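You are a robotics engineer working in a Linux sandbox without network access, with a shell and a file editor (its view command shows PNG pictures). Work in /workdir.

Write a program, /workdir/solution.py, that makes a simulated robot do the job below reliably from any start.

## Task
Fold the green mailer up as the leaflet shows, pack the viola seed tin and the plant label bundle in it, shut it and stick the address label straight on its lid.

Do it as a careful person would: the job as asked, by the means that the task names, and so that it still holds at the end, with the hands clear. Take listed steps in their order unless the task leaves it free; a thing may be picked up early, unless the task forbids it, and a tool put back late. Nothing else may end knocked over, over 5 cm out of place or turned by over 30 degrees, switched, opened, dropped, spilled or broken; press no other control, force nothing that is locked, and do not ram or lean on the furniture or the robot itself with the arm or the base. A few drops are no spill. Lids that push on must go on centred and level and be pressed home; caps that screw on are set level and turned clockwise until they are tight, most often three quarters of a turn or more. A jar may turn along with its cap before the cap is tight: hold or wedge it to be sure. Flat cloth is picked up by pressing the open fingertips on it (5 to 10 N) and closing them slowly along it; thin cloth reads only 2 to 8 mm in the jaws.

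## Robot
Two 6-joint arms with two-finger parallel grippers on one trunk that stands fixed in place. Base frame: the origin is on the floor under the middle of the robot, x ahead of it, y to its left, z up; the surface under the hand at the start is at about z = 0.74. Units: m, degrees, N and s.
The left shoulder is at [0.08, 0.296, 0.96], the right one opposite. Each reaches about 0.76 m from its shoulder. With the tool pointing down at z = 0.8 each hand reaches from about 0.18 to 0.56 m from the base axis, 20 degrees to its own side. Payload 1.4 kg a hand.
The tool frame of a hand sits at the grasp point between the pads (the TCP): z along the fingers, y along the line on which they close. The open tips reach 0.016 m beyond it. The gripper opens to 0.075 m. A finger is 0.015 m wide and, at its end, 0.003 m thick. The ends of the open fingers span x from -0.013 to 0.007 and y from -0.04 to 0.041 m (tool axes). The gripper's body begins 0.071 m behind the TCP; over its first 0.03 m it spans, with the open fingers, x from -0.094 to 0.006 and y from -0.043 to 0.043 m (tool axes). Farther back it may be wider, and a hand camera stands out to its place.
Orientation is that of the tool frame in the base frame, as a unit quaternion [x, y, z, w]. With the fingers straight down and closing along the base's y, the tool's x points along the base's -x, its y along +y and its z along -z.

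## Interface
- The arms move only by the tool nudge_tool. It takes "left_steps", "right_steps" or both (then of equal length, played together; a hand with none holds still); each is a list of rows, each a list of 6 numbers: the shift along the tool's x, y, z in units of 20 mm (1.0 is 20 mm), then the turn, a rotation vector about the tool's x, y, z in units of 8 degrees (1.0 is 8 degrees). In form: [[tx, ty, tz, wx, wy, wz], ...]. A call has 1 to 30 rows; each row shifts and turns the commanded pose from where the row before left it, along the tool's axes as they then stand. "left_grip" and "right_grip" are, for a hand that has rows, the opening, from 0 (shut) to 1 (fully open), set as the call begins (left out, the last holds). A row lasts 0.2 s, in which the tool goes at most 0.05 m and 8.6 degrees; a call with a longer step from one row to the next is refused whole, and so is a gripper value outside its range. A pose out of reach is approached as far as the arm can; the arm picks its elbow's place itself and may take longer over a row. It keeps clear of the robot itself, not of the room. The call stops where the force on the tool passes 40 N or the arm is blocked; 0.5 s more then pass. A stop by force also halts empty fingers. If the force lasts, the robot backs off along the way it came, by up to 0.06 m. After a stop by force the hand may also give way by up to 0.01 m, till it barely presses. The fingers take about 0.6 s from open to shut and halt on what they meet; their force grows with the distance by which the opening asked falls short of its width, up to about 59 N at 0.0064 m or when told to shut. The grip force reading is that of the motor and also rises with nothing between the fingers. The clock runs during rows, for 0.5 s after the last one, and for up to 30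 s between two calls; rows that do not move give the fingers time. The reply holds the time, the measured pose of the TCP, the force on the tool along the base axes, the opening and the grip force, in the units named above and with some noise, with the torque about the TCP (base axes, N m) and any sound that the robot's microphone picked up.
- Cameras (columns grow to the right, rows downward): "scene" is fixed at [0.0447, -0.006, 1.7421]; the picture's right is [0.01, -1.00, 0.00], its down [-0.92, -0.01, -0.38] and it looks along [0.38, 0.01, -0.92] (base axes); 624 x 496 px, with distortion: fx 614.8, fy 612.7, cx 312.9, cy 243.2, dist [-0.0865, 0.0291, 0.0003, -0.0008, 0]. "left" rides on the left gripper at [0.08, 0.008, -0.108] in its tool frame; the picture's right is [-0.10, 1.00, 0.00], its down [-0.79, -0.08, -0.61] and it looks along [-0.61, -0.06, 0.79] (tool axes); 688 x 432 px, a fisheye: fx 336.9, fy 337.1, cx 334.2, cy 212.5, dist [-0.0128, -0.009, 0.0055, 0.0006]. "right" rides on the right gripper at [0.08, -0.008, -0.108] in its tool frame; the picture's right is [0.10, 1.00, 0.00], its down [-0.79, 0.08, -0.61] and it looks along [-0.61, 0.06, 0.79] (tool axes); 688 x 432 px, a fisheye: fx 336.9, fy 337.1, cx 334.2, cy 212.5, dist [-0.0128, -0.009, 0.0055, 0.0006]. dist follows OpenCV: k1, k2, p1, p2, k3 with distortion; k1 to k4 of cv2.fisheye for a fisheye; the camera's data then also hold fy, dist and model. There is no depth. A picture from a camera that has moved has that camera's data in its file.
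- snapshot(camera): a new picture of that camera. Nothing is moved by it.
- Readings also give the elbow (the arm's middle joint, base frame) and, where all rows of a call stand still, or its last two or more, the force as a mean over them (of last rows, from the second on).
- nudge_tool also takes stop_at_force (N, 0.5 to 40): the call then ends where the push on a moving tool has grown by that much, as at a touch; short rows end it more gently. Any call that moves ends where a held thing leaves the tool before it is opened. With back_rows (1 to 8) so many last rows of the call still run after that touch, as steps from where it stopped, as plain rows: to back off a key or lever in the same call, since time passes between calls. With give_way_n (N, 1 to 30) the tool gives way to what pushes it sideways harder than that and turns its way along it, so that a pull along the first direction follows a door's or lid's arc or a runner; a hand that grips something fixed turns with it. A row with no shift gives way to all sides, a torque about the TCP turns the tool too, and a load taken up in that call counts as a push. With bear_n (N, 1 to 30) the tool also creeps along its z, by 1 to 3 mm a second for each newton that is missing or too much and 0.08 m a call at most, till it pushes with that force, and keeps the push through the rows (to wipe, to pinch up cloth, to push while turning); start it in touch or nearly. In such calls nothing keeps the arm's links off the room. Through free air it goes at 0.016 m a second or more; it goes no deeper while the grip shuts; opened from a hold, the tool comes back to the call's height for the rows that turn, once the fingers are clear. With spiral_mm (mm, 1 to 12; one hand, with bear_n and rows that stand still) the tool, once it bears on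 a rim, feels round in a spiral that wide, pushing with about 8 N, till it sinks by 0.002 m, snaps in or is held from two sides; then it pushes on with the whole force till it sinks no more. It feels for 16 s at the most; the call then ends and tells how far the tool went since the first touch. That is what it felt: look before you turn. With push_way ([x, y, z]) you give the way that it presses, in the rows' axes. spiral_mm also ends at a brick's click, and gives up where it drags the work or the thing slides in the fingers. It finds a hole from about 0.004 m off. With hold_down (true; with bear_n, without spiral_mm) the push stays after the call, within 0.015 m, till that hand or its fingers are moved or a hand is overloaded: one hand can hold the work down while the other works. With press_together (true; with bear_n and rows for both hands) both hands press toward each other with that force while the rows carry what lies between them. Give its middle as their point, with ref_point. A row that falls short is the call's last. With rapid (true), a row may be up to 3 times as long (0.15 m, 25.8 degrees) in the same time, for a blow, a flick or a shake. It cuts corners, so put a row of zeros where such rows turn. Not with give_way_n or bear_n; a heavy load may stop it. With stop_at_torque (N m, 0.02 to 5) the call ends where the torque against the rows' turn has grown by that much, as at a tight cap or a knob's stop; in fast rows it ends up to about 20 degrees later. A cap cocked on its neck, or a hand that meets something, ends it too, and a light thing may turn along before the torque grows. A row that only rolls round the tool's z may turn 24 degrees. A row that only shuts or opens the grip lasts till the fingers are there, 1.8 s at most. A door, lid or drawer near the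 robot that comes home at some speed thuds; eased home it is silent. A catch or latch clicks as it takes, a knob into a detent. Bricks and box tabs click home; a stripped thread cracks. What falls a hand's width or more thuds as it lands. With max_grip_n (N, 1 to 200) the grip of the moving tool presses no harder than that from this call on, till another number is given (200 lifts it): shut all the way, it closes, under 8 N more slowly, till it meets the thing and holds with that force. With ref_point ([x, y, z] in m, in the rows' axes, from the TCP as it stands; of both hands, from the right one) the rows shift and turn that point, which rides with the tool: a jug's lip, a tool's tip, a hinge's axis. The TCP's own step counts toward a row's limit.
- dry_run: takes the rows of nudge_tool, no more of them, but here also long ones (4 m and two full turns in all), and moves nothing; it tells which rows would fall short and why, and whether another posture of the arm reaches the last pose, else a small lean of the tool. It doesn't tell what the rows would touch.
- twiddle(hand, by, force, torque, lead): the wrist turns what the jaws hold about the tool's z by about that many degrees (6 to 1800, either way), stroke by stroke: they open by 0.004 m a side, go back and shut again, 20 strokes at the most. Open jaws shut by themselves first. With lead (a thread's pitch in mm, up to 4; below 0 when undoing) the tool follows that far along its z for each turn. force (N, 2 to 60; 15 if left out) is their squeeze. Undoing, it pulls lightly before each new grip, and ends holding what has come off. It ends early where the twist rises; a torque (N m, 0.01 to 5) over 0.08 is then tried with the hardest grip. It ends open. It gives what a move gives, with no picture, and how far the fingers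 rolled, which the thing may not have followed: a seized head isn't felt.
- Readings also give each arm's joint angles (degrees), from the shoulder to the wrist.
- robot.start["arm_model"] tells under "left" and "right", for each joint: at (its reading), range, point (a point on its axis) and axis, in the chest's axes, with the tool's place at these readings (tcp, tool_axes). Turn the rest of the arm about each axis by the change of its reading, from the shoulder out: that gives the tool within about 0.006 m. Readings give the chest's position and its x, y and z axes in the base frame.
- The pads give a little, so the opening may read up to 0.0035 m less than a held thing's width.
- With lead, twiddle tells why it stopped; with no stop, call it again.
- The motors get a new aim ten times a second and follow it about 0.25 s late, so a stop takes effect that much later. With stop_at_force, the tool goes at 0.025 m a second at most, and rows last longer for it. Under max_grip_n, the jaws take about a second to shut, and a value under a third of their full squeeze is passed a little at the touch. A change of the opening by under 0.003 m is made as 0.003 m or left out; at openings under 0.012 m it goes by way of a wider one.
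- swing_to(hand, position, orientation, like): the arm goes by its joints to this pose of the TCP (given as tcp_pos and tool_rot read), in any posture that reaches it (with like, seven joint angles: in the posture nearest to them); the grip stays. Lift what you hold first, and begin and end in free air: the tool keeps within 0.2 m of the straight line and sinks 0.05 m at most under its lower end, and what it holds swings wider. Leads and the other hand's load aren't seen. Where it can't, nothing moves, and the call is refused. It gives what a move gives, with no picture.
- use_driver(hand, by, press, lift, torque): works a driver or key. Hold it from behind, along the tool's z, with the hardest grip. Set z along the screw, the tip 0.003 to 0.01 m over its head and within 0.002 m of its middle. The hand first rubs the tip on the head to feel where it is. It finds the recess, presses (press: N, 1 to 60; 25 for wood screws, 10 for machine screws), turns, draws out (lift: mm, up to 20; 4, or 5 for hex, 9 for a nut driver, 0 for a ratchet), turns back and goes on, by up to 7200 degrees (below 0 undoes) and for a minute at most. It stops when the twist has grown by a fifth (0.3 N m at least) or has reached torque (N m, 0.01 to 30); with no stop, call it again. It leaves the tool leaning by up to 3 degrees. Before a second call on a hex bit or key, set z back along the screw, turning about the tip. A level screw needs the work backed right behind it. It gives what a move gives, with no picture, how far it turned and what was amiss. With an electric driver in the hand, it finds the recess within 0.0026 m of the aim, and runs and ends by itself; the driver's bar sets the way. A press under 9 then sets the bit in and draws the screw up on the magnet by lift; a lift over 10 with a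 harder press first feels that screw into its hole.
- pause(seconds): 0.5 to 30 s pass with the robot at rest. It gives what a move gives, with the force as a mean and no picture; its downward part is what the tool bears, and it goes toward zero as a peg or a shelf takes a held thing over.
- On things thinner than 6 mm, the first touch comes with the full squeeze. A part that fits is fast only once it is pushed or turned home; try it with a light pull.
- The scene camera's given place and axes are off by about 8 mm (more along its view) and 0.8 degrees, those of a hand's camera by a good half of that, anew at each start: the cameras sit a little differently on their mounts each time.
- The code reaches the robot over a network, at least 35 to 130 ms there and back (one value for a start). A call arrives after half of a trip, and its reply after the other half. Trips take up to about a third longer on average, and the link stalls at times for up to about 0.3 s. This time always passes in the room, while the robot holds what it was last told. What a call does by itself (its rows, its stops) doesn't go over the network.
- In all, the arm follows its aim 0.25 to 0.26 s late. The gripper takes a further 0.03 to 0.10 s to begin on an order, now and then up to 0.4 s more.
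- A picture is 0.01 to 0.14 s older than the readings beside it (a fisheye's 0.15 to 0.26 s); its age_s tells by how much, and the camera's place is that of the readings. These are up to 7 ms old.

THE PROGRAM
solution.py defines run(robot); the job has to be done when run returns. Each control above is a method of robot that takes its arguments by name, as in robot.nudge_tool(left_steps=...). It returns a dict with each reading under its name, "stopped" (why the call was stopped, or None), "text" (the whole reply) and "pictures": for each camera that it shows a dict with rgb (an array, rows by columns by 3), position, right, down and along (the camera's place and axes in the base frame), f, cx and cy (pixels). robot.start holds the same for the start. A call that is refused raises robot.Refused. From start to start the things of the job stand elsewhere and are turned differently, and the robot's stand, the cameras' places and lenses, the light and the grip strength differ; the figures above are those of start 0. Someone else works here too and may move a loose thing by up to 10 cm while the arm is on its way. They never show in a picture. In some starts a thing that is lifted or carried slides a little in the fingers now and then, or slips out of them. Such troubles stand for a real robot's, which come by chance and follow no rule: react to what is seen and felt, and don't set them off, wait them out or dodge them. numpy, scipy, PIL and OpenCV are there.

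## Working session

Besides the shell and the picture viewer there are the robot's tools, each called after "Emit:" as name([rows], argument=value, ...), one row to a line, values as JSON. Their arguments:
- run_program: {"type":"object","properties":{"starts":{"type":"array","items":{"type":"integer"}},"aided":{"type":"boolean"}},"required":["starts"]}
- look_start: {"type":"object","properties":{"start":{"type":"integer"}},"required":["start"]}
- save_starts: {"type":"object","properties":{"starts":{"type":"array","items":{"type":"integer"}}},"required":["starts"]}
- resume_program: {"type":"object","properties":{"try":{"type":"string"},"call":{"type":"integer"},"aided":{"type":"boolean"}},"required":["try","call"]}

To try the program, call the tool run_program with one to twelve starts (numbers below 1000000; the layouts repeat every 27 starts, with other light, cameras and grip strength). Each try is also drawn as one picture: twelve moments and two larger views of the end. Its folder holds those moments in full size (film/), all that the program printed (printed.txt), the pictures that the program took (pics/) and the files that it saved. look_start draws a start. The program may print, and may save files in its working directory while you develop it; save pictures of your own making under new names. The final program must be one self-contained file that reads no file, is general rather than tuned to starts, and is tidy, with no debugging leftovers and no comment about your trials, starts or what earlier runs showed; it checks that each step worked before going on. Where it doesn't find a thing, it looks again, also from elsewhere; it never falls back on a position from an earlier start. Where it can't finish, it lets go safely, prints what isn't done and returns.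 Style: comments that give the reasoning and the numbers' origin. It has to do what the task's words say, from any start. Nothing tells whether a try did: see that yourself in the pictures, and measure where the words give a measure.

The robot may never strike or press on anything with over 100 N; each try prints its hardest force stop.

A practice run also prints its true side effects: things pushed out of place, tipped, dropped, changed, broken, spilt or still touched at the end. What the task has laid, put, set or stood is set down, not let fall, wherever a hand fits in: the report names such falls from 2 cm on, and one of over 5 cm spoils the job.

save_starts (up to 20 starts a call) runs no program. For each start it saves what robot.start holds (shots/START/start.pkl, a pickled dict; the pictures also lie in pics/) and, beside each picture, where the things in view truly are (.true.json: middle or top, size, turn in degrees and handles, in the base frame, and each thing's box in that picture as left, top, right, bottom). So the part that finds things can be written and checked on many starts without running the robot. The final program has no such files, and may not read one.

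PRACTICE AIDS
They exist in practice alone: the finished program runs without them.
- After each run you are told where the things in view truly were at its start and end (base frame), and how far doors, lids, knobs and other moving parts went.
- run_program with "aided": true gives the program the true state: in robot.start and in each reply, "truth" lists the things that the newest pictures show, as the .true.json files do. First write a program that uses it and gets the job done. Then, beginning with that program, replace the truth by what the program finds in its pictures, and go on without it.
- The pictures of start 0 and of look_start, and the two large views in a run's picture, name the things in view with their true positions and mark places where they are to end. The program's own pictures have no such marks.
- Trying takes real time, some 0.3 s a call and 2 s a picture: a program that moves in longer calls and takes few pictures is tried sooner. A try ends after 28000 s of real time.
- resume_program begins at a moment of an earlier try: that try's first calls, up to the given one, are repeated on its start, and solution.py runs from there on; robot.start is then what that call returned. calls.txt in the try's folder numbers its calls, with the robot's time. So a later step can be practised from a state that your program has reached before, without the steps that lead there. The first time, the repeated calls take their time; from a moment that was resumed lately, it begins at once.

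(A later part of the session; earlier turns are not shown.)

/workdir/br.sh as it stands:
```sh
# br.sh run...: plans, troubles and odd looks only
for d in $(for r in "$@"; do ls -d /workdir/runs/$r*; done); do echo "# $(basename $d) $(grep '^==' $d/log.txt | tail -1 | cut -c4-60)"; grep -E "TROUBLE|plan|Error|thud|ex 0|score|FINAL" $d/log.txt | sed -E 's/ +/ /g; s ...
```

Emit:
run_program(starts=[0,1,3,4,5,6], aided=true)

```text
start 0: the program ran to its end; ended at 1183 s after 589 calls; force stops 1, the hardest at 40 N; side effects: none; picture: runs/103_start0/film.png
truly, at the start (base frame, m): green mailer middle [0.262, 0.03, 0.741], turned -84.0 degrees; viola seed tin middle [0.348, 0.322, 0.748], turned -77.0 degrees; green mailer inside top [0.266, 0.03, 0.743], turned -84.0 degrees; plant label bundle middle [0.457, 0.369, 0.748], turned -151.0 degrees; address label middle [0.477, -0.25, 0.815], turned -65.0 degrees; green mailer right outer wall middle [0.276, -0.094, 0.741], turned to -0.0 degrees (shut 90.0, open 0.0); green mailer right back ear middle [0.357, -0.074, 0.741], turned to 0.0 degrees (shut 90.0, open 0.0); green mailer back wall middle [0.346, 0.039, 0.741], turned to -0.0 degrees (shut 90.0, open 0.0); green mailer right wall top middle [0.279, -0.127, 0.741], turned to 0.0 degrees (shut 90.0, open 0.0); green mailer left back ear middle [0.332, 0.151, 0.741], turned to 0.0 degrees (shut 90.0, open 0.0); green mailer right front ear middle [0.192, -0.092, 0.741], turned to -0.0 degrees (shut 90.0, open 0.0); green mailer front wall middle [0.179, 0.02, 0.741], turned to 0.0 degrees (shut 90.0, open 0.0); green mailer left lid wing middle [0.417, 0.151, 0.741], turned to 0.0 degrees (shut 90.0, open 0.0); green mailer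 left inner wall middle [0.242, 0.22, 0.741], turned to 0.0 degrees (shut 90.0, open 0.0); green mailer right inner wall middle [0.283, -0.16, 0.741], turned to 0.0 degrees (shut 90.0, open 0.0); green mailer left wall top middle [0.245, 0.186, 0.741], turned to 0.0 degrees (shut 90.0, open 0.0)
truly, at the end (base frame, m): address label middle [0.405, 0.0, 0.802], turned -86.0 degrees; green mailer right wall top middle [0.405, -0.071, 0.802], turned to 92.3 degrees (shut 90.0, open 0.0); green mailer left wall top middle [0.391, 0.109, 0.803], turned to 81.5 degrees (shut 90.0, open 0.0); green mailer right outer wall middle [0.406, -0.075, 0.772], turned to 89.6 degrees (shut 90.0, open 0.0); green mailer left outer wall middle [0.391, 0.112, 0.772], turned to 89.6 degrees (shut 90.0, open 0.0); green mailer right inner wall middle [0.405, -0.068, 0.772], turned to 87.1 degrees (shut 90.0, open 0.0); green mailer left inner wall middle [0.392, 0.105, 0.774], turned to 97.8 degrees (shut 90.0, open 0.0); green mailer left lid wing middle [0.393, 0.101, 0.778], turned to 89.0 degrees (shut 90.0, open 0.0); green mailer right lid wing middle [0.405, -0.058, 0.778], turned to 102.5 degrees (shut 90.0, open 0.0); label feeder middle [0.513, -0.233, 0.777], turned -65.0 degrees; green mailer lid middle [0.399, 0.019, 0.8], turned to 91.4 degrees (shut 90.0, open 0.0); green mailer front wall middle [0.345, 0.014, 0.772], turned to 89.3 degrees (shut 90.0, open 0.0); green mailer tuck flap middle [0.348, 0.015, 0.771], turned to 88.1 degrees (shut 90.0, open 0.0); green mailer back wall middle [0.451, 0.023, 0.772], turned to 91.1 degrees (shut 90.0, open 0.0); blue blotter middle [0.393, 0.535, 0.751], turned -89.0 degrees; batten rest middle [0.356, 0.535, 0.744], turned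 -90.0 degrees
truly, parts that move: green mailer right outer wall turns from 90 (shut) to 0 (open) degrees: -0 at the start, -0.1 to 90.5 on the way, 89.6 at the end; green mailer right back ear turns from 90 (shut) to 0 (open) degrees: 0 at the start, -31.7 to 164.8 on the way, 89.5 at the end; green mailer back wall turns from 90 (shut) to 0 (open) degrees: -0 at the start, -0 to 93.3 on the way, 91.1 at the end; green mailer right wall top turns from 90 (shut) to 0 (open) degrees: 0 at the start, 0 to 95.6 on the way, 92.3 at the end; green mailer left back ear turns from 90 (shut) to 0 (open) degrees: 0 at the start, -31.7 to 157.2 on the way, 89.5 at the end; green mailer right front ear turns from 90 (shut) to 0 (open) degrees: -0 at the start, -30.4 to 152.2 on the way, 89.5 at the end; green mailer front wall turns from 90 (shut) to 0 (open) degrees: 0 at the start, 0 to 147.5 on the way, 89.3 at the end; green mailer left lid wing turns from 90 (shut) to 0 (open) degrees: 0 at the start, -28.3 to 162.7 on the way, 89 at the end
The mailer is folded, packed, shut and labelled.

start 1: the program ran to its end; ended at 1234 s after 624 calls; force stops 0; side effects: none; picture: runs/103_start1/film.png
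truly, at the start (base frame, m): green mailer middle [0.343, -0.104, 0.741], turned -105.0 degrees; viola seed tin middle [0.35, 0.261, 0.748], turned -95.0 degrees; green mailer inside top [0.347, -0.105, 0.743], turned -105.0 degrees; plant label bundle middle [0.423, 0.219, 0.748], turned -75.0 degrees; address label middle [0.309, -0.447, 0.815], turned -121.0 degrees; green mailer left front ear middle [0.293, 0.027, 0.741], turned to -0.0 degrees (shut 90.0, open 0.0); green mailer left outer wall middle [0.375, 0.016, 0.741], turned to -0.0 degrees (shut 90.0, open 0.0); green mailer left wall top middle [0.384, 0.049, 0.741], turned to 0.0 degrees (shut 90.0, open 0.0); green mailer left inner wall middle [0.393, 0.081, 0.741], turned to 0.0 degrees (shut 90.0, open 0.0); green mailer front wall middle [0.263, -0.083, 0.741], turned to 0.0 degrees (shut 90.0, open 0.0); green mailer right outer wall middle [0.312, -0.224, 0.741], turned to -0.0 degrees (shut 90.0, open 0.0); green mailer right wall top middle [0.303, -0.257, 0.741], turned to 0.0 degrees (shut 90.0, open 0.0); green mailer right inner wall middle [0.294, -0.289, 0.741], turned to 0.0 degrees (shut 90.0, open 0.0); green mailer right back ear middle [0.394, -0.235, 0.741], turned to 0.0 degrees (shut 90.0, open 0.0); green mailer right front ear middle [0.234, -0.192, 0.741], turned to -0.0 degrees (shut 90.0, open 0.0); green mailer left back ear middle [0.452, -0.016, 0.741], turned to 0.0 degrees (shut 90.0, open 0.0)
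truly, at the end (base frame, m): address label middle [0.406, 0.017, 0.802], turned -90.0 degrees; green mailer right wall top middle [0.401, -0.057, 0.802], turned to 91.6 degrees (shut 90.0, open 0.0); green mailer left wall top middle [0.399, 0.123, 0.803], turned to 80.2 degrees (shut 90.0, open 0.0); green mailer right outer wall middle [0.401, -0.061, 0.772], turned to 89.6 degrees (shut 90.0, open 0.0); green mailer left outer wall middle [0.399, 0.126, 0.772], turned to 89.6 degrees (shut 90.0, open 0.0); green mailer right inner wall middle [0.401, -0.054, 0.772], turned to 87.7 degrees (shut 90.0, open 0.0); green mailer left inner wall middle [0.399, 0.119, 0.774], turned to 99.1 degrees (shut 90.0, open 0.0); green mailer right lid wing middle [0.402, -0.044, 0.778], turned to 102.2 degrees (shut 90.0, open 0.0); green mailer lid middle [0.4, 0.033, 0.8], turned to 91.5 degrees (shut 90.0, open 0.0); green mailer front wall middle [0.346, 0.032, 0.772], turned to 89.4 degrees (shut 90.0, open 0.0); cover card middle [0.358, 0.435, 0.751], turned -89.0 degrees; green mailer back wall middle [0.453, 0.034, 0.772], turned to 91.1 degrees (shut 90.0, open 0.0); batten rest middle [0.406, 0.435, 0.744], turned -90.0 degrees; blue blotter middle [0.443, 0.435, 0.751], turned -89.0 degrees; pink blotter middle [0.273, 0.435, 0.751], turned -91.0 degrees; cover card middle [0.528, 0.435, 0.751], turned -91.0 degrees
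truly, parts that move: green mailer left front ear turns from 90 (shut) to 0 (open) degrees: -0 at the start, -32.5 to 162.5 on the way, 89.5 at the end; green mailer left outer wall turns from 90 (shut) to 0 (open) degrees: -0 at the start, -6.7 to 90.8 on the way, 89.6 at the end; green mailer left wall top turns from 90 (shut) to 0 (open) degrees: 0 at the start, -0.5 to 90.4 on the way, 80.2 at the end; green mailer left inner wall turns from 90 (shut) to 0 (open) degrees: 0 at the start, -0.2 to 111.5 on the way, 99.1 at the end; green mailer front wall turns from 90 (shut) to 0 (open) degrees: 0 at the start, 0 to 144.1 on the way, 89.4 at the end; green mailer right outer wall turns from 90 (shut) to 0 (open) degrees: -0 at the start, -0.1 to 90.5 on the way, 89.6 at the end; green mailer right wall top turns from 90 (shut) to 0 (open) degrees: 0 at the start, 0 to 99.3 on the way, 91.6 at the end; green mailer right inner wall turns from 90 (shut) to 0 (open) degrees: 0 at the start, -0.1 to 111.3 on the way, 87.7 at the end
108 While trying to fold the back wall: the right jaws shut on 12.7 mm.
514 While trying to fold the left wing: the crease wing is at 33 degrees.
The mailer is folded, packed, shut and labelled.

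start 3: the program ran to its end; ended at 1428 s after 708 calls; force stops 0; side effects: none; picture: runs/103_start3/film.png
truly, at the start (base frame, m): green mailer middle [0.267, 0.081, 0.741], turned -82.0 degrees; viola seed tin middle [0.291, 0.385, 0.748], turned -10.0 degrees; green mailer inside top [0.271, 0.081, 0.743], turned -82.0 degrees; plant label bundle middle [0.489, 0.293, 0.748], turned 153.0 degrees; address label middle [0.411, -0.241, 0.815], turned -102.0 degrees; green mailer right outer wall middle [0.285, -0.042, 0.741], turned to -0.0 degrees (shut 90.0, open 0.0); green mailer right wall top middle [0.29, -0.075, 0.741], turned to 0.0 degrees (shut 90.0, open 0.0); green mailer right front ear middle [0.201, -0.043, 0.741], turned to -0.0 degrees (shut 90.0, open 0.0); green mailer right back ear middle [0.365, -0.02, 0.741], turned to 0.0 degrees (shut 90.0, open 0.0); green mailer right inner wall middle [0.294, -0.108, 0.741], turned to 0.0 degrees (shut 90.0, open 0.0); green mailer left back ear middle [0.333, 0.205, 0.741], turned to 0.0 degrees (shut 90.0, open 0.0); green mailer left inner wall middle [0.24, 0.27, 0.741], turned to 0.0 degrees (shut 90.0, open 0.0); green mailer front wall middle [0.184, 0.069, 0.741], turned to 0.0 degrees (shut 90.0, open 0.0); green mailer left lid wing middle [0.418, 0.208, 0.741], turned to 0.0 degrees (shut 90.0, open 0.0); green mailer left wall top middle [0.245, 0.237, 0.741], turned to 0.0 degrees (shut 90.0, open 0.0); green mailer back wall middle [0.351, 0.093, 0.741], turned to -0.0 degrees (shut 90.0, open 0.0)
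truly, at the end (base frame, m): address label middle [0.374, -0.049, 0.802], turned -97.0 degrees; green mailer right wall top middle [0.364, -0.115, 0.803], turned to 87.7 degrees (shut 90.0, open 0.0); green mailer left wall top middle [0.384, 0.065, 0.803], turned to 84.9 degrees (shut 90.0, open 0.0); green mailer right outer wall middle [0.364, -0.118, 0.772], turned to 89.5 degrees (shut 90.0, open 0.0); green mailer left outer wall middle [0.384, 0.068, 0.772], turned to 89.6 degrees (shut 90.0, open 0.0); green mailer right inner wall middle [0.365, -0.111, 0.773], turned to 91.7 degrees (shut 90.0, open 0.0); green mailer right lid wing middle [0.367, -0.103, 0.778], turned to 99.3 degrees (shut 90.0, open 0.0); green mailer left inner wall middle [0.383, 0.061, 0.773], turned to 94.4 degrees (shut 90.0, open 0.0); green mailer left lid wing middle [0.384, 0.057, 0.778], turned to 89.0 degrees (shut 90.0, open 0.0); label feeder middle [0.451, -0.249, 0.777], turned -102.0 degrees; green mailer lid middle [0.374, -0.025, 0.8], turned to 91.5 degrees (shut 90.0, open 0.0); green mailer front wall middle [0.32, -0.019, 0.772], turned to 89.3 degrees (shut 90.0, open 0.0); green mailer back wall middle [0.427, -0.031, 0.772], turned to 91.1 degrees (shut 90.0, open 0.0); leaflet middle [0.702, 0.04, 0.873], turned -95.0 degrees
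truly, parts that move: green mailer right outer wall turns from 90 (shut) to 0 (open) degrees: -0 at the start, -0.2 to 90.4 on the way, 89.5 at the end; green mailer right wall top turns from 90 (shut) to 0 (open) degrees: 0 at the start, 0 to 99.4 on the way, 87.7 at the end; green mailer right front ear turns from 90 (shut) to 0 (open) degrees: -0 at the start, -27.9 to 157.2 on the way, 89.5 at the end; green mailer right back ear turns from 90 (shut) to 0 (open) degrees: 0 at the start, -30.1 to 163.1 on the way, 89.5 at the end; green mailer right inner wall turns from 90 (shut) to 0 (open) degrees: 0 at the start, -0.1 to 112.1 on the way, 91.7 at the end; green mailer left back ear turns from 90 (shut) to 0 (open) degrees: 0 at the start, -30.1 to 156.3 on the way, 89.5 at the end; green mailer left inner wall turns from 90 (shut) to 0 (open) degrees: 0 at the start, -0.1 to 109.3 on the way, 94.4 at the end; green mailer front wall turns from 90 (shut) to 0 (open) degrees: 0 at the start, 0 to 146.7 on the way, 89.3 at the end
114 While trying to fold the back wall: the left jaws shut on 7.8 mm.
142 While trying to fold the back wall: the left jaws shut on 17.5 mm.
573 While trying to fold the left wing: the crease wing is at -2 degrees.
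The mailer is folded, packed, shut and labelled.

start 4: the program ran to its end; ended at 1153 s after 571 calls; force stops 0; side effects: none; picture: runs/103_start4/film.png
truly, at the start (base frame, m): green mailer middle [0.444, -0.137, 0.741], turned -96.0 degrees; viola seed tin middle [0.356, 0.216, 0.748], turned -117.0 degrees; green mailer inside top [0.448, -0.138, 0.743], turned -96.0 degrees; plant label bundle middle [0.564, 0.184, 0.748], turned 107.0 degrees; address label middle [0.381, -0.437, 0.815], turned -118.0 degrees; green mailer right front ear middle [0.35, -0.241, 0.741], turned to -0.0 degrees (shut 90.0, open 0.0); green mailer left front ear middle [0.375, -0.016, 0.741], turned to -0.0 degrees (shut 90.0, open 0.0); green mailer right outer wall middle [0.431, -0.261, 0.741], turned to -0.0 degrees (shut 90.0, open 0.0); green mailer front wall middle [0.361, -0.128, 0.741], turned to 0.0 degrees (shut 90.0, open 0.0); green mailer right wall top middle [0.427, -0.294, 0.741], turned to 0.0 degrees (shut 90.0, open 0.0); green mailer right inner wall middle [0.424, -0.327, 0.741], turned to 0.0 degrees (shut 90.0, open 0.0); green mailer left wall top middle [0.462, 0.02, 0.741], turned to 0.0 degrees (shut 90.0, open 0.0); green mailer left inner wall middle [0.465, 0.053, 0.741], turned to 0.0 degrees (shut 90.0, open 0.0); green mailer left outer wall middle [0.458, -0.014, 0.741], turned to -0.0 degrees (shut 90.0, open 0.0); green mailer right back ear middle [0.514, -0.259, 0.741], turned to 0.0 degrees (shut 90.0, open 0.0); label feeder middle [0.417, -0.456, 0.777], turned -118.0 degrees
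truly, at the end (base frame, m): green mailer middle [0.397, 0.026, 0.741], turned -85.0 degrees; address label middle [0.405, 0.006, 0.802], turned -85.0 degrees; green mailer right wall top middle [0.405, -0.063, 0.802], turned to 92.7 degrees (shut 90.0, open 0.0); green mailer left wall top middle [0.389, 0.116, 0.803], turned to 82.4 degrees (shut 90.0, open 0.0); green mailer right outer wall middle [0.405, -0.067, 0.772], turned to 89.6 degrees (shut 90.0, open 0.0); green mailer left outer wall middle [0.389, 0.12, 0.772], turned to 89.6 degrees (shut 90.0, open 0.0); green mailer left inner wall middle [0.39, 0.113, 0.773], turned to 96.8 degrees (shut 90.0, open 0.0); green mailer right inner wall middle [0.405, -0.06, 0.772], turned to 86.7 degrees (shut 90.0, open 0.0); green mailer right lid wing middle [0.405, -0.051, 0.778], turned to 101.8 degrees (shut 90.0, open 0.0); green mailer lid middle [0.398, 0.026, 0.8], turned to 91.5 degrees (shut 90.0, open 0.0); green mailer front wall middle [0.344, 0.022, 0.772], turned to 89.3 degrees (shut 90.0, open 0.0); green mailer tuck flap middle [0.347, 0.022, 0.771], turned to 88.1 degrees (shut 90.0, open 0.0); green mailer back wall middle [0.45, 0.031, 0.772], turned to 91.1 degrees (shut 90.0, open 0.0); pink blotter middle [0.323, 0.435, 0.751], turned -91.0 degrees; cover card middle [0.408, 0.435, 0.751], turned -89.0 degrees; batten rest middle [0.456, 0.435, 0.744], turned -90.0 degrees
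truly, parts that move: green mailer right front ear turns from 90 (shut) to 0 (open) degrees: -0 at the start, -33.9 to 155.4 on the way, 89.5 at the end; green mailer left front ear turns from 90 (shut) to 0 (open) degrees: -0 at the start, -27.9 to 162.1 on the way, 89.5 at the end; green mailer right outer wall turns from 90 (shut) to 0 (open) degrees: -0 at the start, -6.9 to 90.6 on the way, 89.6 at the end; green mailer front wall turns from 90 (shut) to 0 (open) degrees: 0 at the start, 0 to 146.9 on the way, 89.3 at the end; green mailer right wall top turns from 90 (shut) to 0 (open) degrees: 0 at the start, -0.7 to 99.5 on the way, 92.7 at the end; green mailer right inner wall turns from 90 (shut) to 0 (open) degrees: 0 at the start, -0.2 to 105.8 on the way, 86.7 at the end; green mailer left wall top turns from 90 (shut) to 0 (open) degrees: 0 at the start, 0 to 93.4 on the way, 82.4 at the end; green mailer left inner wall turns from 90 (shut) to 0 (open) degrees: 0 at the start, -0.1 to 110.6 on the way, 96.8 at the end
The mailer is folded, packed, shut and labelled.

start 5: the program ran to its end; ended at 1206 s after 601 calls; force stops 0; side effects: none; picture: runs/103_start5/film.png
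truly, at the start (base frame, m): green mailer middle [0.411, 0.044, 0.741], turned -111.0 degrees; viola seed tin middle [0.37, 0.423, 0.748], turned -71.0 degrees; green mailer inside top [0.415, 0.043, 0.743], turned -111.0 degrees; plant label bundle middle [0.398, 0.319, 0.748], turned -26.0 degrees; address label middle [0.598, -0.278, 0.815], turned -110.0 degrees; green mailer right front ear middle [0.293, -0.031, 0.741], turned to -0.0 degrees (shut 90.0, open 0.0); green mailer right outer wall middle [0.366, -0.071, 0.741], turned to -0.0 degrees (shut 90.0, open 0.0); green mailer right wall top middle [0.353, -0.103, 0.741], turned to 0.0 degrees (shut 90.0, open 0.0); green mailer right inner wall middle [0.341, -0.134, 0.741], turned to 0.0 degrees (shut 90.0, open 0.0); green mailer left front ear middle [0.376, 0.18, 0.741], turned to -0.0 degrees (shut 90.0, open 0.0); green mailer front wall middle [0.333, 0.075, 0.741], turned to 0.0 degrees (shut 90.0, open 0.0); green mailer right back ear middle [0.446, -0.092, 0.741], turned to 0.0 degrees (shut 90.0, open 0.0); green mailer left wall top middle [0.469, 0.191, 0.741], turned to 0.0 degrees (shut 90.0, open 0.0); green mailer left outer wall middle [0.456, 0.159, 0.741], turned to -0.0 degrees (shut 90.0, open 0.0); green mailer left inner wall middle [0.481, 0.222, 0.741], turned to 0.0 degrees (shut 90.0, open 0.0); green mailer back wall middle [0.489, 0.013, 0.741], turned to -0.0 degrees (shut 90.0, open 0.0)
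truly, at the end (base frame, m): address label middle [0.38, -0.018, 0.802], turned -93.0 degrees; green mailer right wall top middle [0.377, -0.087, 0.802], turned to 91.4 degrees (shut 90.0, open 0.0); green mailer left wall top middle [0.386, 0.094, 0.803], turned to 81.6 degrees (shut 90.0, open 0.0); green mailer right outer wall middle [0.377, -0.09, 0.772], turned to 89.6 degrees (shut 90.0, open 0.0); green mailer left outer wall middle [0.386, 0.097, 0.772], turned to 89.6 degrees (shut 90.0, open 0.0); green mailer right inner wall middle [0.377, -0.083, 0.772], turned to 87.9 degrees (shut 90.0, open 0.0); green mailer left inner wall middle [0.385, 0.09, 0.774], turned to 97.7 degrees (shut 90.0, open 0.0); green mailer left lid wing middle [0.386, 0.086, 0.778], turned to 89.0 degrees (shut 90.0, open 0.0); green mailer right lid wing middle [0.379, -0.075, 0.778], turned to 98.6 degrees (shut 90.0, open 0.0); green mailer lid middle [0.382, 0.004, 0.8], turned to 91.5 degrees (shut 90.0, open 0.0); green mailer front wall middle [0.328, 0.006, 0.772], turned to 89.3 degrees (shut 90.0, open 0.0); green mailer back wall middle [0.434, 0.001, 0.772], turned to 91.1 degrees (shut 90.0, open 0.0); label feeder middle [0.636, -0.292, 0.777], turned -110.0 degrees; pink blotter middle [0.323, 0.585, 0.751], turned -91.0 degrees; cover card middle [0.408, 0.585, 0.751], turned -89.0 degrees; batten rest middle [0.456, 0.585, 0.744], turned -90.0 degrees
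truly, parts that move: green mailer right front ear turns from 90 (shut) to 0 (open) degrees: -0 at the start, -33.9 to 154.8 on the way, 89.5 at the end; green mailer right outer wall turns from 90 (shut) to 0 (open) degrees: -0 at the start, -4.1 to 90.5 on the way, 89.6 at the end; green mailer right wall top turns from 90 (shut) to 0 (open) degrees: 0 at the start, 0 to 99 on the way, 91.4 at the end; green mailer right inner wall turns from 90 (shut) to 0 (open) degrees: 0 at the start, -0.2 to 107.7 on the way, 87.9 at the end; green mailer left front ear turns from 90 (shut) to 0 (open) degrees: -0 at the start, -29.1 to 162 on the way, 89.5 at the end; green mailer front wall turns from 90 (shut) to 0 (open) degrees: 0 at the start, -0.1 to 147.3 on the way, 89.3 at the end; green mailer right back ear turns from 90 (shut) to 0 (open) degrees: 0 at the start, -26.6 to 163.1 on the way, 89.5 at the end; green mailer left wall top turns from 90 (shut) to 0 (open) degrees: 0 at the start, -0.5 to 92.6 on the way, 81.6 at the end
528 While trying to shut the lid: the crease lid is at 58 degrees.
The mailer is folded, packed, shut and labelled.

start 6: the program ran to its end; ended at 1124 s after 580 calls; force stops 0; side effects: none; picture: runs/103_start6/film.png
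truly, at the start (base frame, m): green mailer middle [0.394, 0.012, 0.741], turned -99.0 degrees; viola seed tin middle [0.43, 0.302, 0.748], turned 36.0 degrees; green mailer inside top [0.398, 0.011, 0.743], turned -99.0 degrees; plant label bundle middle [0.597, 0.277, 0.748], turned -156.0 degrees; address label middle [0.619, -0.221, 0.815], turned -94.0 degrees; green mailer right front ear middle [0.295, -0.087, 0.741], turned to -0.0 degrees (shut 90.0, open 0.0); green mailer right outer wall middle [0.374, -0.111, 0.741], turned to -0.0 degrees (shut 90.0, open 0.0); green mailer right wall top middle [0.369, -0.144, 0.741], turned to 0.0 degrees (shut 90.0, open 0.0); green mailer left front ear middle [0.331, 0.137, 0.741], turned to -0.0 degrees (shut 90.0, open 0.0); green mailer right inner wall middle [0.364, -0.177, 0.741], turned to 0.0 degrees (shut 90.0, open 0.0); green mailer front wall middle [0.311, 0.025, 0.741], turned to -0.0 degrees (shut 90.0, open 0.0); green mailer left inner wall middle [0.424, 0.2, 0.741], turned to 0.0 degrees (shut 90.0, open 0.0); green mailer left wall top middle [0.419, 0.168, 0.741], turned to 0.0 degrees (shut 90.0, open 0.0); green mailer right back ear middle [0.458, -0.113, 0.741], turned to 0.0 degrees (shut 90.0, open 0.0); green mailer left outer wall middle [0.414, 0.134, 0.741], turned to -0.0 degrees (shut 90.0, open 0.0); green mailer back wall middle [0.477, -0.002, 0.741], turned to -0.0 degrees (shut 90.0, open 0.0)
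truly, at the end (base frame, m): address label middle [0.398, -0.065, 0.802], turned -90.0 degrees; green mailer left wall top middle [0.395, 0.049, 0.803], turned to 80.9 degrees (shut 90.0, open 0.0); green mailer right wall top middle [0.395, -0.131, 0.802], turned to 91.7 degrees (shut 90.0, open 0.0); green mailer left outer wall middle [0.395, 0.052, 0.772], turned to 89.6 degrees (shut 90.0, open 0.0); green mailer right outer wall middle [0.395, -0.135, 0.772], turned to 89.6 degrees (shut 90.0, open 0.0); green mailer left inner wall middle [0.395, 0.045, 0.774], turned to 98.4 degrees (shut 90.0, open 0.0); green mailer left lid wing middle [0.396, 0.041, 0.778], turned to 89.0 degrees (shut 90.0, open 0.0); green mailer right inner wall middle [0.395, -0.128, 0.772], turned to 87.6 degrees (shut 90.0, open 0.0); green mailer right lid wing middle [0.396, -0.12, 0.778], turned to 98.9 degrees (shut 90.0, open 0.0); green mailer lid middle [0.395, -0.041, 0.8], turned to 91.5 degrees (shut 90.0, open 0.0); green mailer front wall middle [0.341, -0.041, 0.772], turned to 89.3 degrees (shut 90.0, open 0.0); green mailer tuck flap middle [0.344, -0.041, 0.771], turned to 88.1 degrees (shut 90.0, open 0.0); green mailer back wall middle [0.448, -0.041, 0.772], turned to 91.1 degrees (shut 90.0, open 0.0); label feeder middle [0.66, -0.224, 0.777], turned -94.0 degrees; pink blotter middle [0.373, 0.535, 0.751], turned -91.0 degrees; cover card middle [0.458, 0.535, 0.751], turned -89.0 degrees
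truly, parts that move: green mailer right front ear turns from 90 (shut) to 0 (open) degrees: -0 at the start, -35 to 153.7 on the way, 89.5 at the end; green mailer right outer wall turns from 90 (shut) to 0 (open) degrees: -0 at the start, -7.4 to 90.5 on the way, 89.6 at the end; green mailer right wall top turns from 90 (shut) to 0 (open) degrees: 0 at the start, -0.3 to 99 on the way, 91.7 at the end; green mailer left front ear turns from 90 (shut) to 0 (open) degrees: -0 at the start, -28.9 to 159.1 on the way, 89.5 at the end; green mailer right inner wall turns from 90 (shut) to 0 (open) degrees: 0 at the start, -0.1 to 107.7 on the way, 87.6 at the end; green mailer front wall turns from 90 (shut) to 0 (open) degrees: -0 at the start, -3.8 to 147.2 on the way, 89.3 at the end; green mailer left inner wall turns from 90 (shut) to 0 (open) degrees: 0 at the start, 0 to 110.1 on the way, 98.4 at the end; green mailer left wall top turns from 90 (shut) to 0 (open) degrees: 0 at the start, 0 to 90.3 on the way, 80.9 at the end
The mailer is folded, packed, shut and labelled.
```

```bash
cd /workdir; sh br.sh 103
```

```text
# 103_start0 s14 stick on the label call 558 clock 1113.1
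 plan [263 28 6] Lchest=9 Rchest=9
 plan -> [330 30 12]
 plan [326 29 11] Lj2=2 Lchest=32
 plan -> [390 45 8]
 plan [394 44 9] Lj5=3 Rroom=7
 plan [399 43 7] Lroom=12 Rlid=4
 plan -> [370 0 -12] for [370 -45 -8]
 plan -> [370 -45 -8]
 plan [390 -45 -7] card=3 Rroom=20
 plan -> [420 75 -20] for [430 75 -12]
 plan -> [430 75 -12]
 plan [439 74 -14] Lj3=3
 plan [439 75 -13] Rroom=7
 plan -> [440 105 -16]
 plan [452 105 -16] Lj3=7
 plan -> [410 0 0]
 plan [413 1 0] Llid=2
423 score 0.79 [18.2 -15.4 2.8] | d [-1 0] 0 L[-4 -7 99][-1 3 -2]g42.4
 plan [413 1 0] Llid=16
 plan -> [400 -15 28]
 plan [397 -16 29] Lchest=3
456 score 0.76 [-25 -3.5 2.8] | d [1 -2] -1 L[-25 -2 91][-3 3 -6]g27.4
 plan [399 -17 28] Lj5=4
 plan -> [400 15 4]
589 LOOK [400 17 4] l=88 rlw=90 rwt=82 riw=98 ex 0.75
# 103_start1 s14 stick on the label call 593 clock 1164.9
 plan [342 -105 -15] Rj5=5 Rchest=25
 plan -> [410 -90 -20]
 plan [403 -91 -19] Rj5=2
108 TROUBLE fold the back wall: the right jaws shut on 12.7 mm.
 plan [403 -91 -19] Rj5=2
 plan [404 -90 -19] Lroom=12
 plan -> [370 -105 -8]
 plan [377 -107 -9] Rlid=4
 plan [396 -108 -9] Rchest=9 Rroom=13
 plan -> [430 -90 12]
 plan [441 -87 10] Rroom=4
 plan -> [400 -15 0]
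 plan [407 -15 0] Llid=2
422 score 0.78 [23.9 -13.3 2.8] | d [4 -3] -1 L[-1 -9 103][2 1 1]g42.4
 plan [411 -15 -0] Llid=16
 plan -> [420 -45 24]
 plan [419 -46 24] Lchest=2 Llid=3
455 score 0.75 [-18.8 -11.8 2.8] | d [3 -6] -2 L[-22 -4 96][0 1 -1]g27.3
 plan [424 -46 22] Lj5=4
 plan -> [400 15 4]
514 TROUBLE fold the left wing: the crease wing is at 33 degrees.
 plan [400 34 1] Lj2=3
624 LOOK [400 34 1] l=89 rlw=90 rwt=82 riw=98 POSE [0.2 3.5 0.3] ex 0.74
# 103_start3 s14 stick on the label call 677 clock 1359.0
 plan [270 75 8] Lchest=18 Rchest=4
 plan -> [310 45 4]
 plan [307 50 6] Lj2=2 Lj5=4 Lchest=36 Rroom=2
 plan -> [400 105 16]
 plan [387 99 12] Lj5=6 Lchest=3
114 TROUBLE fold the back wall: the left jaws shut on 7.8 mm.
 plan [387 99 12] Lj5=6 Lchest=3
142 TROUBLE fold the back wall: the left jaws shut on 17.5 mm.
 plan [387 99 13] Lj5=6 Lchest=3
 plan [388 98 13] Rroom=16
 plan -> [350 15 -12] for [370 0 -12]
 plan -> [370 0 -12]
 plan [375 -0 -12] card=2 Lj5=4
 plan [382 -0 -13] card=5 Rchest=3 Rroom=17
 plan -> [350 90 4] for [370 90 8]
 plan -> [370 90 8]
 plan [375 92 7] Lchest=7
 plan -> [350 0 -16] for [360 0 -16]
 plan [362 8 -14] Lj2=5 Lj3=8 Lchest=5 Lmotor=9 Rchest=7
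 plan -> [380 75 -4] for [430 60 12]
 plan -> [430 60 12]
 plan [438 56 9] Rroom=16
 plan -> [400 165 12]
 plan [393 164 10] card=17
 plan -> [400 30 0]
494 score 0.78 [21.5 -12.6 2.8] | d [-1 -0] 0 L[-3 -8 105][0 2 4]g42.5
 plan [393 41 -1] Llid=14
 plan -> [430 0 24]
 plan [423 8 23] Lchest=3 Llid=2
527 score 0.77 [-23.5 -4.5 2.8] | d [-0 -0] 0 L[-22 -3 101][-1 2 3]g27.3
 plan [423 8 24] Lj5=3
573 TROUBLE fold the left wing: the crease wing is at -2 degrees.
 plan [424 11 21] Rj2=43 Rj3=16 Rroom=40 Rmotor=21
 plan -> [400 0 -4]
 plan [399 -1 -3] Rj2=8 Rj3=5
 plan -> [380 -30 -4]
708 LOOK [378 -31 -6] l=89 rlw=90 rwt=82 liw=98 riw=98 ex 0.76
# 103_start4 s14 stick on the label call 540 clock 1082.8
 plan [434 -131 -6] card=2 Lj2=22 Rj2=19 Rmotor=2
 plan -> [390 -30 -16]
80 LOOK [402 -41 -15] rfe=-3 rlw=50 POSE [4 -2.4 -0.1] ex 0.76
85 LOOK [402 -41 -15] lwt=3 POSE [4.1 -2.5 -0 ] ex 0.80
 plan [398 -38 -15] Lj5=2 Lroom=9
 plan -> [470 0 4]
 plan [472 -0 1] Llid=5
 plan [485 -1 -2] card=10
 plan -> [430 -30 0] for [430 -30 -4]
 plan [457 -30 -0] Llid=4
 plan -> [400 -15 12]
386 score 0.78 [23.4 -13.8 2.8] | d [0 -0] 0 L[-1 -10 102][1 0 1]g42.6
 plan [404 -12 12] Llid=13
 plan -> [410 -45 28]
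 plan [411 -43 28] Lchest=6 Llid=3
426 score 0.79 [-22 -5.6 2.8] | d [-1 5] -3 L[-16 -28 91][6 -23 -6]g27.4
 plan [409 -38 25] Lj5=4
 plan -> [400 0 0]
 plan [403 13 -2] Lj2=6 Lj3=2
 plan -> [380 30 4]
571 LOOK [385 34 5] tf=88 rlw=90 rwt=82 riw=98 ex 0.75
# 103_start5 s14 stick on the label call 570 clock 1136.1
 plan [418 40 -22] Rroom=8
 plan -> [370 0 12]
 plan [390 4 2] Lj2=14
 plan -> [370 0 12]
 plan [382 -3 10] Lchest=6
 plan -> [410 -45 8]
 plan [409 -41 9] Llid=2 Rj5=4
 plan -> [380 30 12]
 plan [388 25 13] Llid=2 Rj5=2
 plan [400 26 12] Lchest=3
 plan [403 25 12] Lchest=8
 plan -> [430 -15 4]
401 score 0.78 [21 -11.3 2.8] | d [-2 0] 0 L[-2 -10 103][1 0 2]g42.5
 plan [451 -12 5] Llid=10
 plan -> [410 -45 20]
434 score 0.77 [-28 -3.9 2.8] | d [-4 -0] -1 L[-25 -2 94][-4 3 -3]g27.2
 plan [406 -44 19] Lj5=4
 plan -> [400 0 0]
528 TROUBLE shut the lid: the crease lid is at 58 degrees.
601 LOOK [389 0 -3] l=89 rlw=90 rwt=82 riw=98 ex 0.74
# 103_start6 s14 stick on the label call 549 clock 1051.8
 plan [397 7 -10] Rroom=22
 plan -> [400 0 16]
 plan [403 -1 9] Lj2=4
 plan [405 -1 9] Llid=2 Rj5=2
123 LOOK [405 -1 9] bw=91 l=19 lbe=-8 rlw=3 low=8 row=7 POSE [5.1 -0.7 0.6] ERR low=8(0) row=7(-0) ex 0.66
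136 LOOK [406 5 10] fw=-3 l=5 tf=5 lfe=-1 rfe=15 rlw=-2 low=13 row=7 POSE [4 3.4 0.6] ERR rfe=15(30) low=13(1) row=7(-1) ex 0.63
146 LOOK [406 5 10] fw=-8 bw=92 lfe=-1 rfe=21 low=15 row=6 lwt=-2 liw=-4 POSE [3.6 3.2 0.8] ERR rfe=21(31) low=15(1) row=6(-2) ex 0.60
156 LOOK [408 7 11] fw=-10 bw=92 l=-8 tf=7 lfe=-1 rfe=19 lbe=-16 low=17 row=6 lwt=-5 liw=-6 POSE [4.4 3.8 0.8] ERR fw=-10(-3) rfe=19(31) low=17(1) row
167 LOOK [409 8 12] fw=-12 bw=92 l=-4 lfe=-1 rfe=24 lbe=-15 rbe=-11 llw=0 rlw=1 low=18 row=7 lwt=-7 liw=-8 POSE [4.1 3.7 0.8] ERR fw=-12(-3) rfe=24(31
402 score 0.78 [21 -13.4 2.8] | d [-1 -1] -1 L[-2 -11 103][0 -1 1]g42.3
 plan [438 3 16] Llid=4
 plan -> [430 -30 20]
435 score 0.74 [-23.5 -4.5 2.8] | d [-2 1] 0 L[-23 -6 98][-1 -1 0]g27.4
 plan [432 -31 21] Lj5=4
 plan -> [400 0 0]
 plan [391 3 -3] Rj2=5 Rj3=2
 plan -> [390 -45 0]
580 LOOK [398 -44 0] l=89 rlw=90 rwt=82 riw=98 ex 0.77
```

```bash
cd /workdir && ls && wc -l src/*.py && cat mk.sh fs.sh rs.sh && cat solution.py
```

```text
__pycache__
bl.py
bl2.py
box.py
br.sh
cal1.py
cal2.py
cal3.py
carve.pkl
carve.py
carve2.py
cl.py
cmd.py
cmd_.py
d1.py
d2.py
dev.py
e1.py
ed.py
exp
fit0.py
fm.py
fr.py
fr2.py
fs.sh
g1.py
g10.py
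g11.py
g12.py
g13.py
g14.py
g15.py
g16.py
g17.py
g18.py
g19.py
g2.py
g20.py
g21.py
g22.py
g3.py
g4.py
g5.py
g6.py
g7.py
g8.py
g9.py
geo.py
geo2.py
hand.py
harness.py
ko.py
ko2.py
last.sh
lg.sh
lib0.py
lib1.py
m1.py
m2.py
m3.py
m4.py
m5.py
main.py
mk.sh
mont.py
old
pc.py
pics
pipe.py
pl.py
pl2.py
pl3.py
pv.py
reh.py
rs.sh
runs
shots
show.py
solution.py
src
start0
sv.py
sv1.py
sv2.py
sv3.py
sv4.py
sv5.py
t1.py
t2.py
t3.py
t4.py
t5.py
tc.py
tk.py
tk1.py
ts.py
tv.py
tv2.py
v
vu.py
   190 src/1_base.py
   215 src/2_vision.py
   220 src/3_arm.py
   291 src/4_rig.py
    90 src/5_watch.py
   154 src/6_survey.py
   487 src/7_fold.py
   213 src/8_pack.py
    75 src/9_label.py
   243 src/A_job.py
  2178 total
cat /workdir/src/*.py > /workdir/main.py
# fs.sh [options]: set up solution.py for full dev runs
cat > /workdir/solution.py <<F
import sys;sys.path.insert(0,'/workdir')
from harness import *
def run(robot): full(robot,${1:-troubles=2})
F
# rs.sh run step until [troubles]: set up solution.py for a resume and print the call number
cat > /workdir/solution.py <<F
import sys;sys.path.insert(0,'/workdir')
from harness import *
def run(robot): full(robot,('$1','s$2'),until=$3,troubles=${4:-2})
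F
grep -h "^== s$2 " /workdir/runs/$1*/log.txt
import sys;sys.path.insert(0,'/workdir')
from harness import *
def run(robot): full(robot,troubles=3)
```

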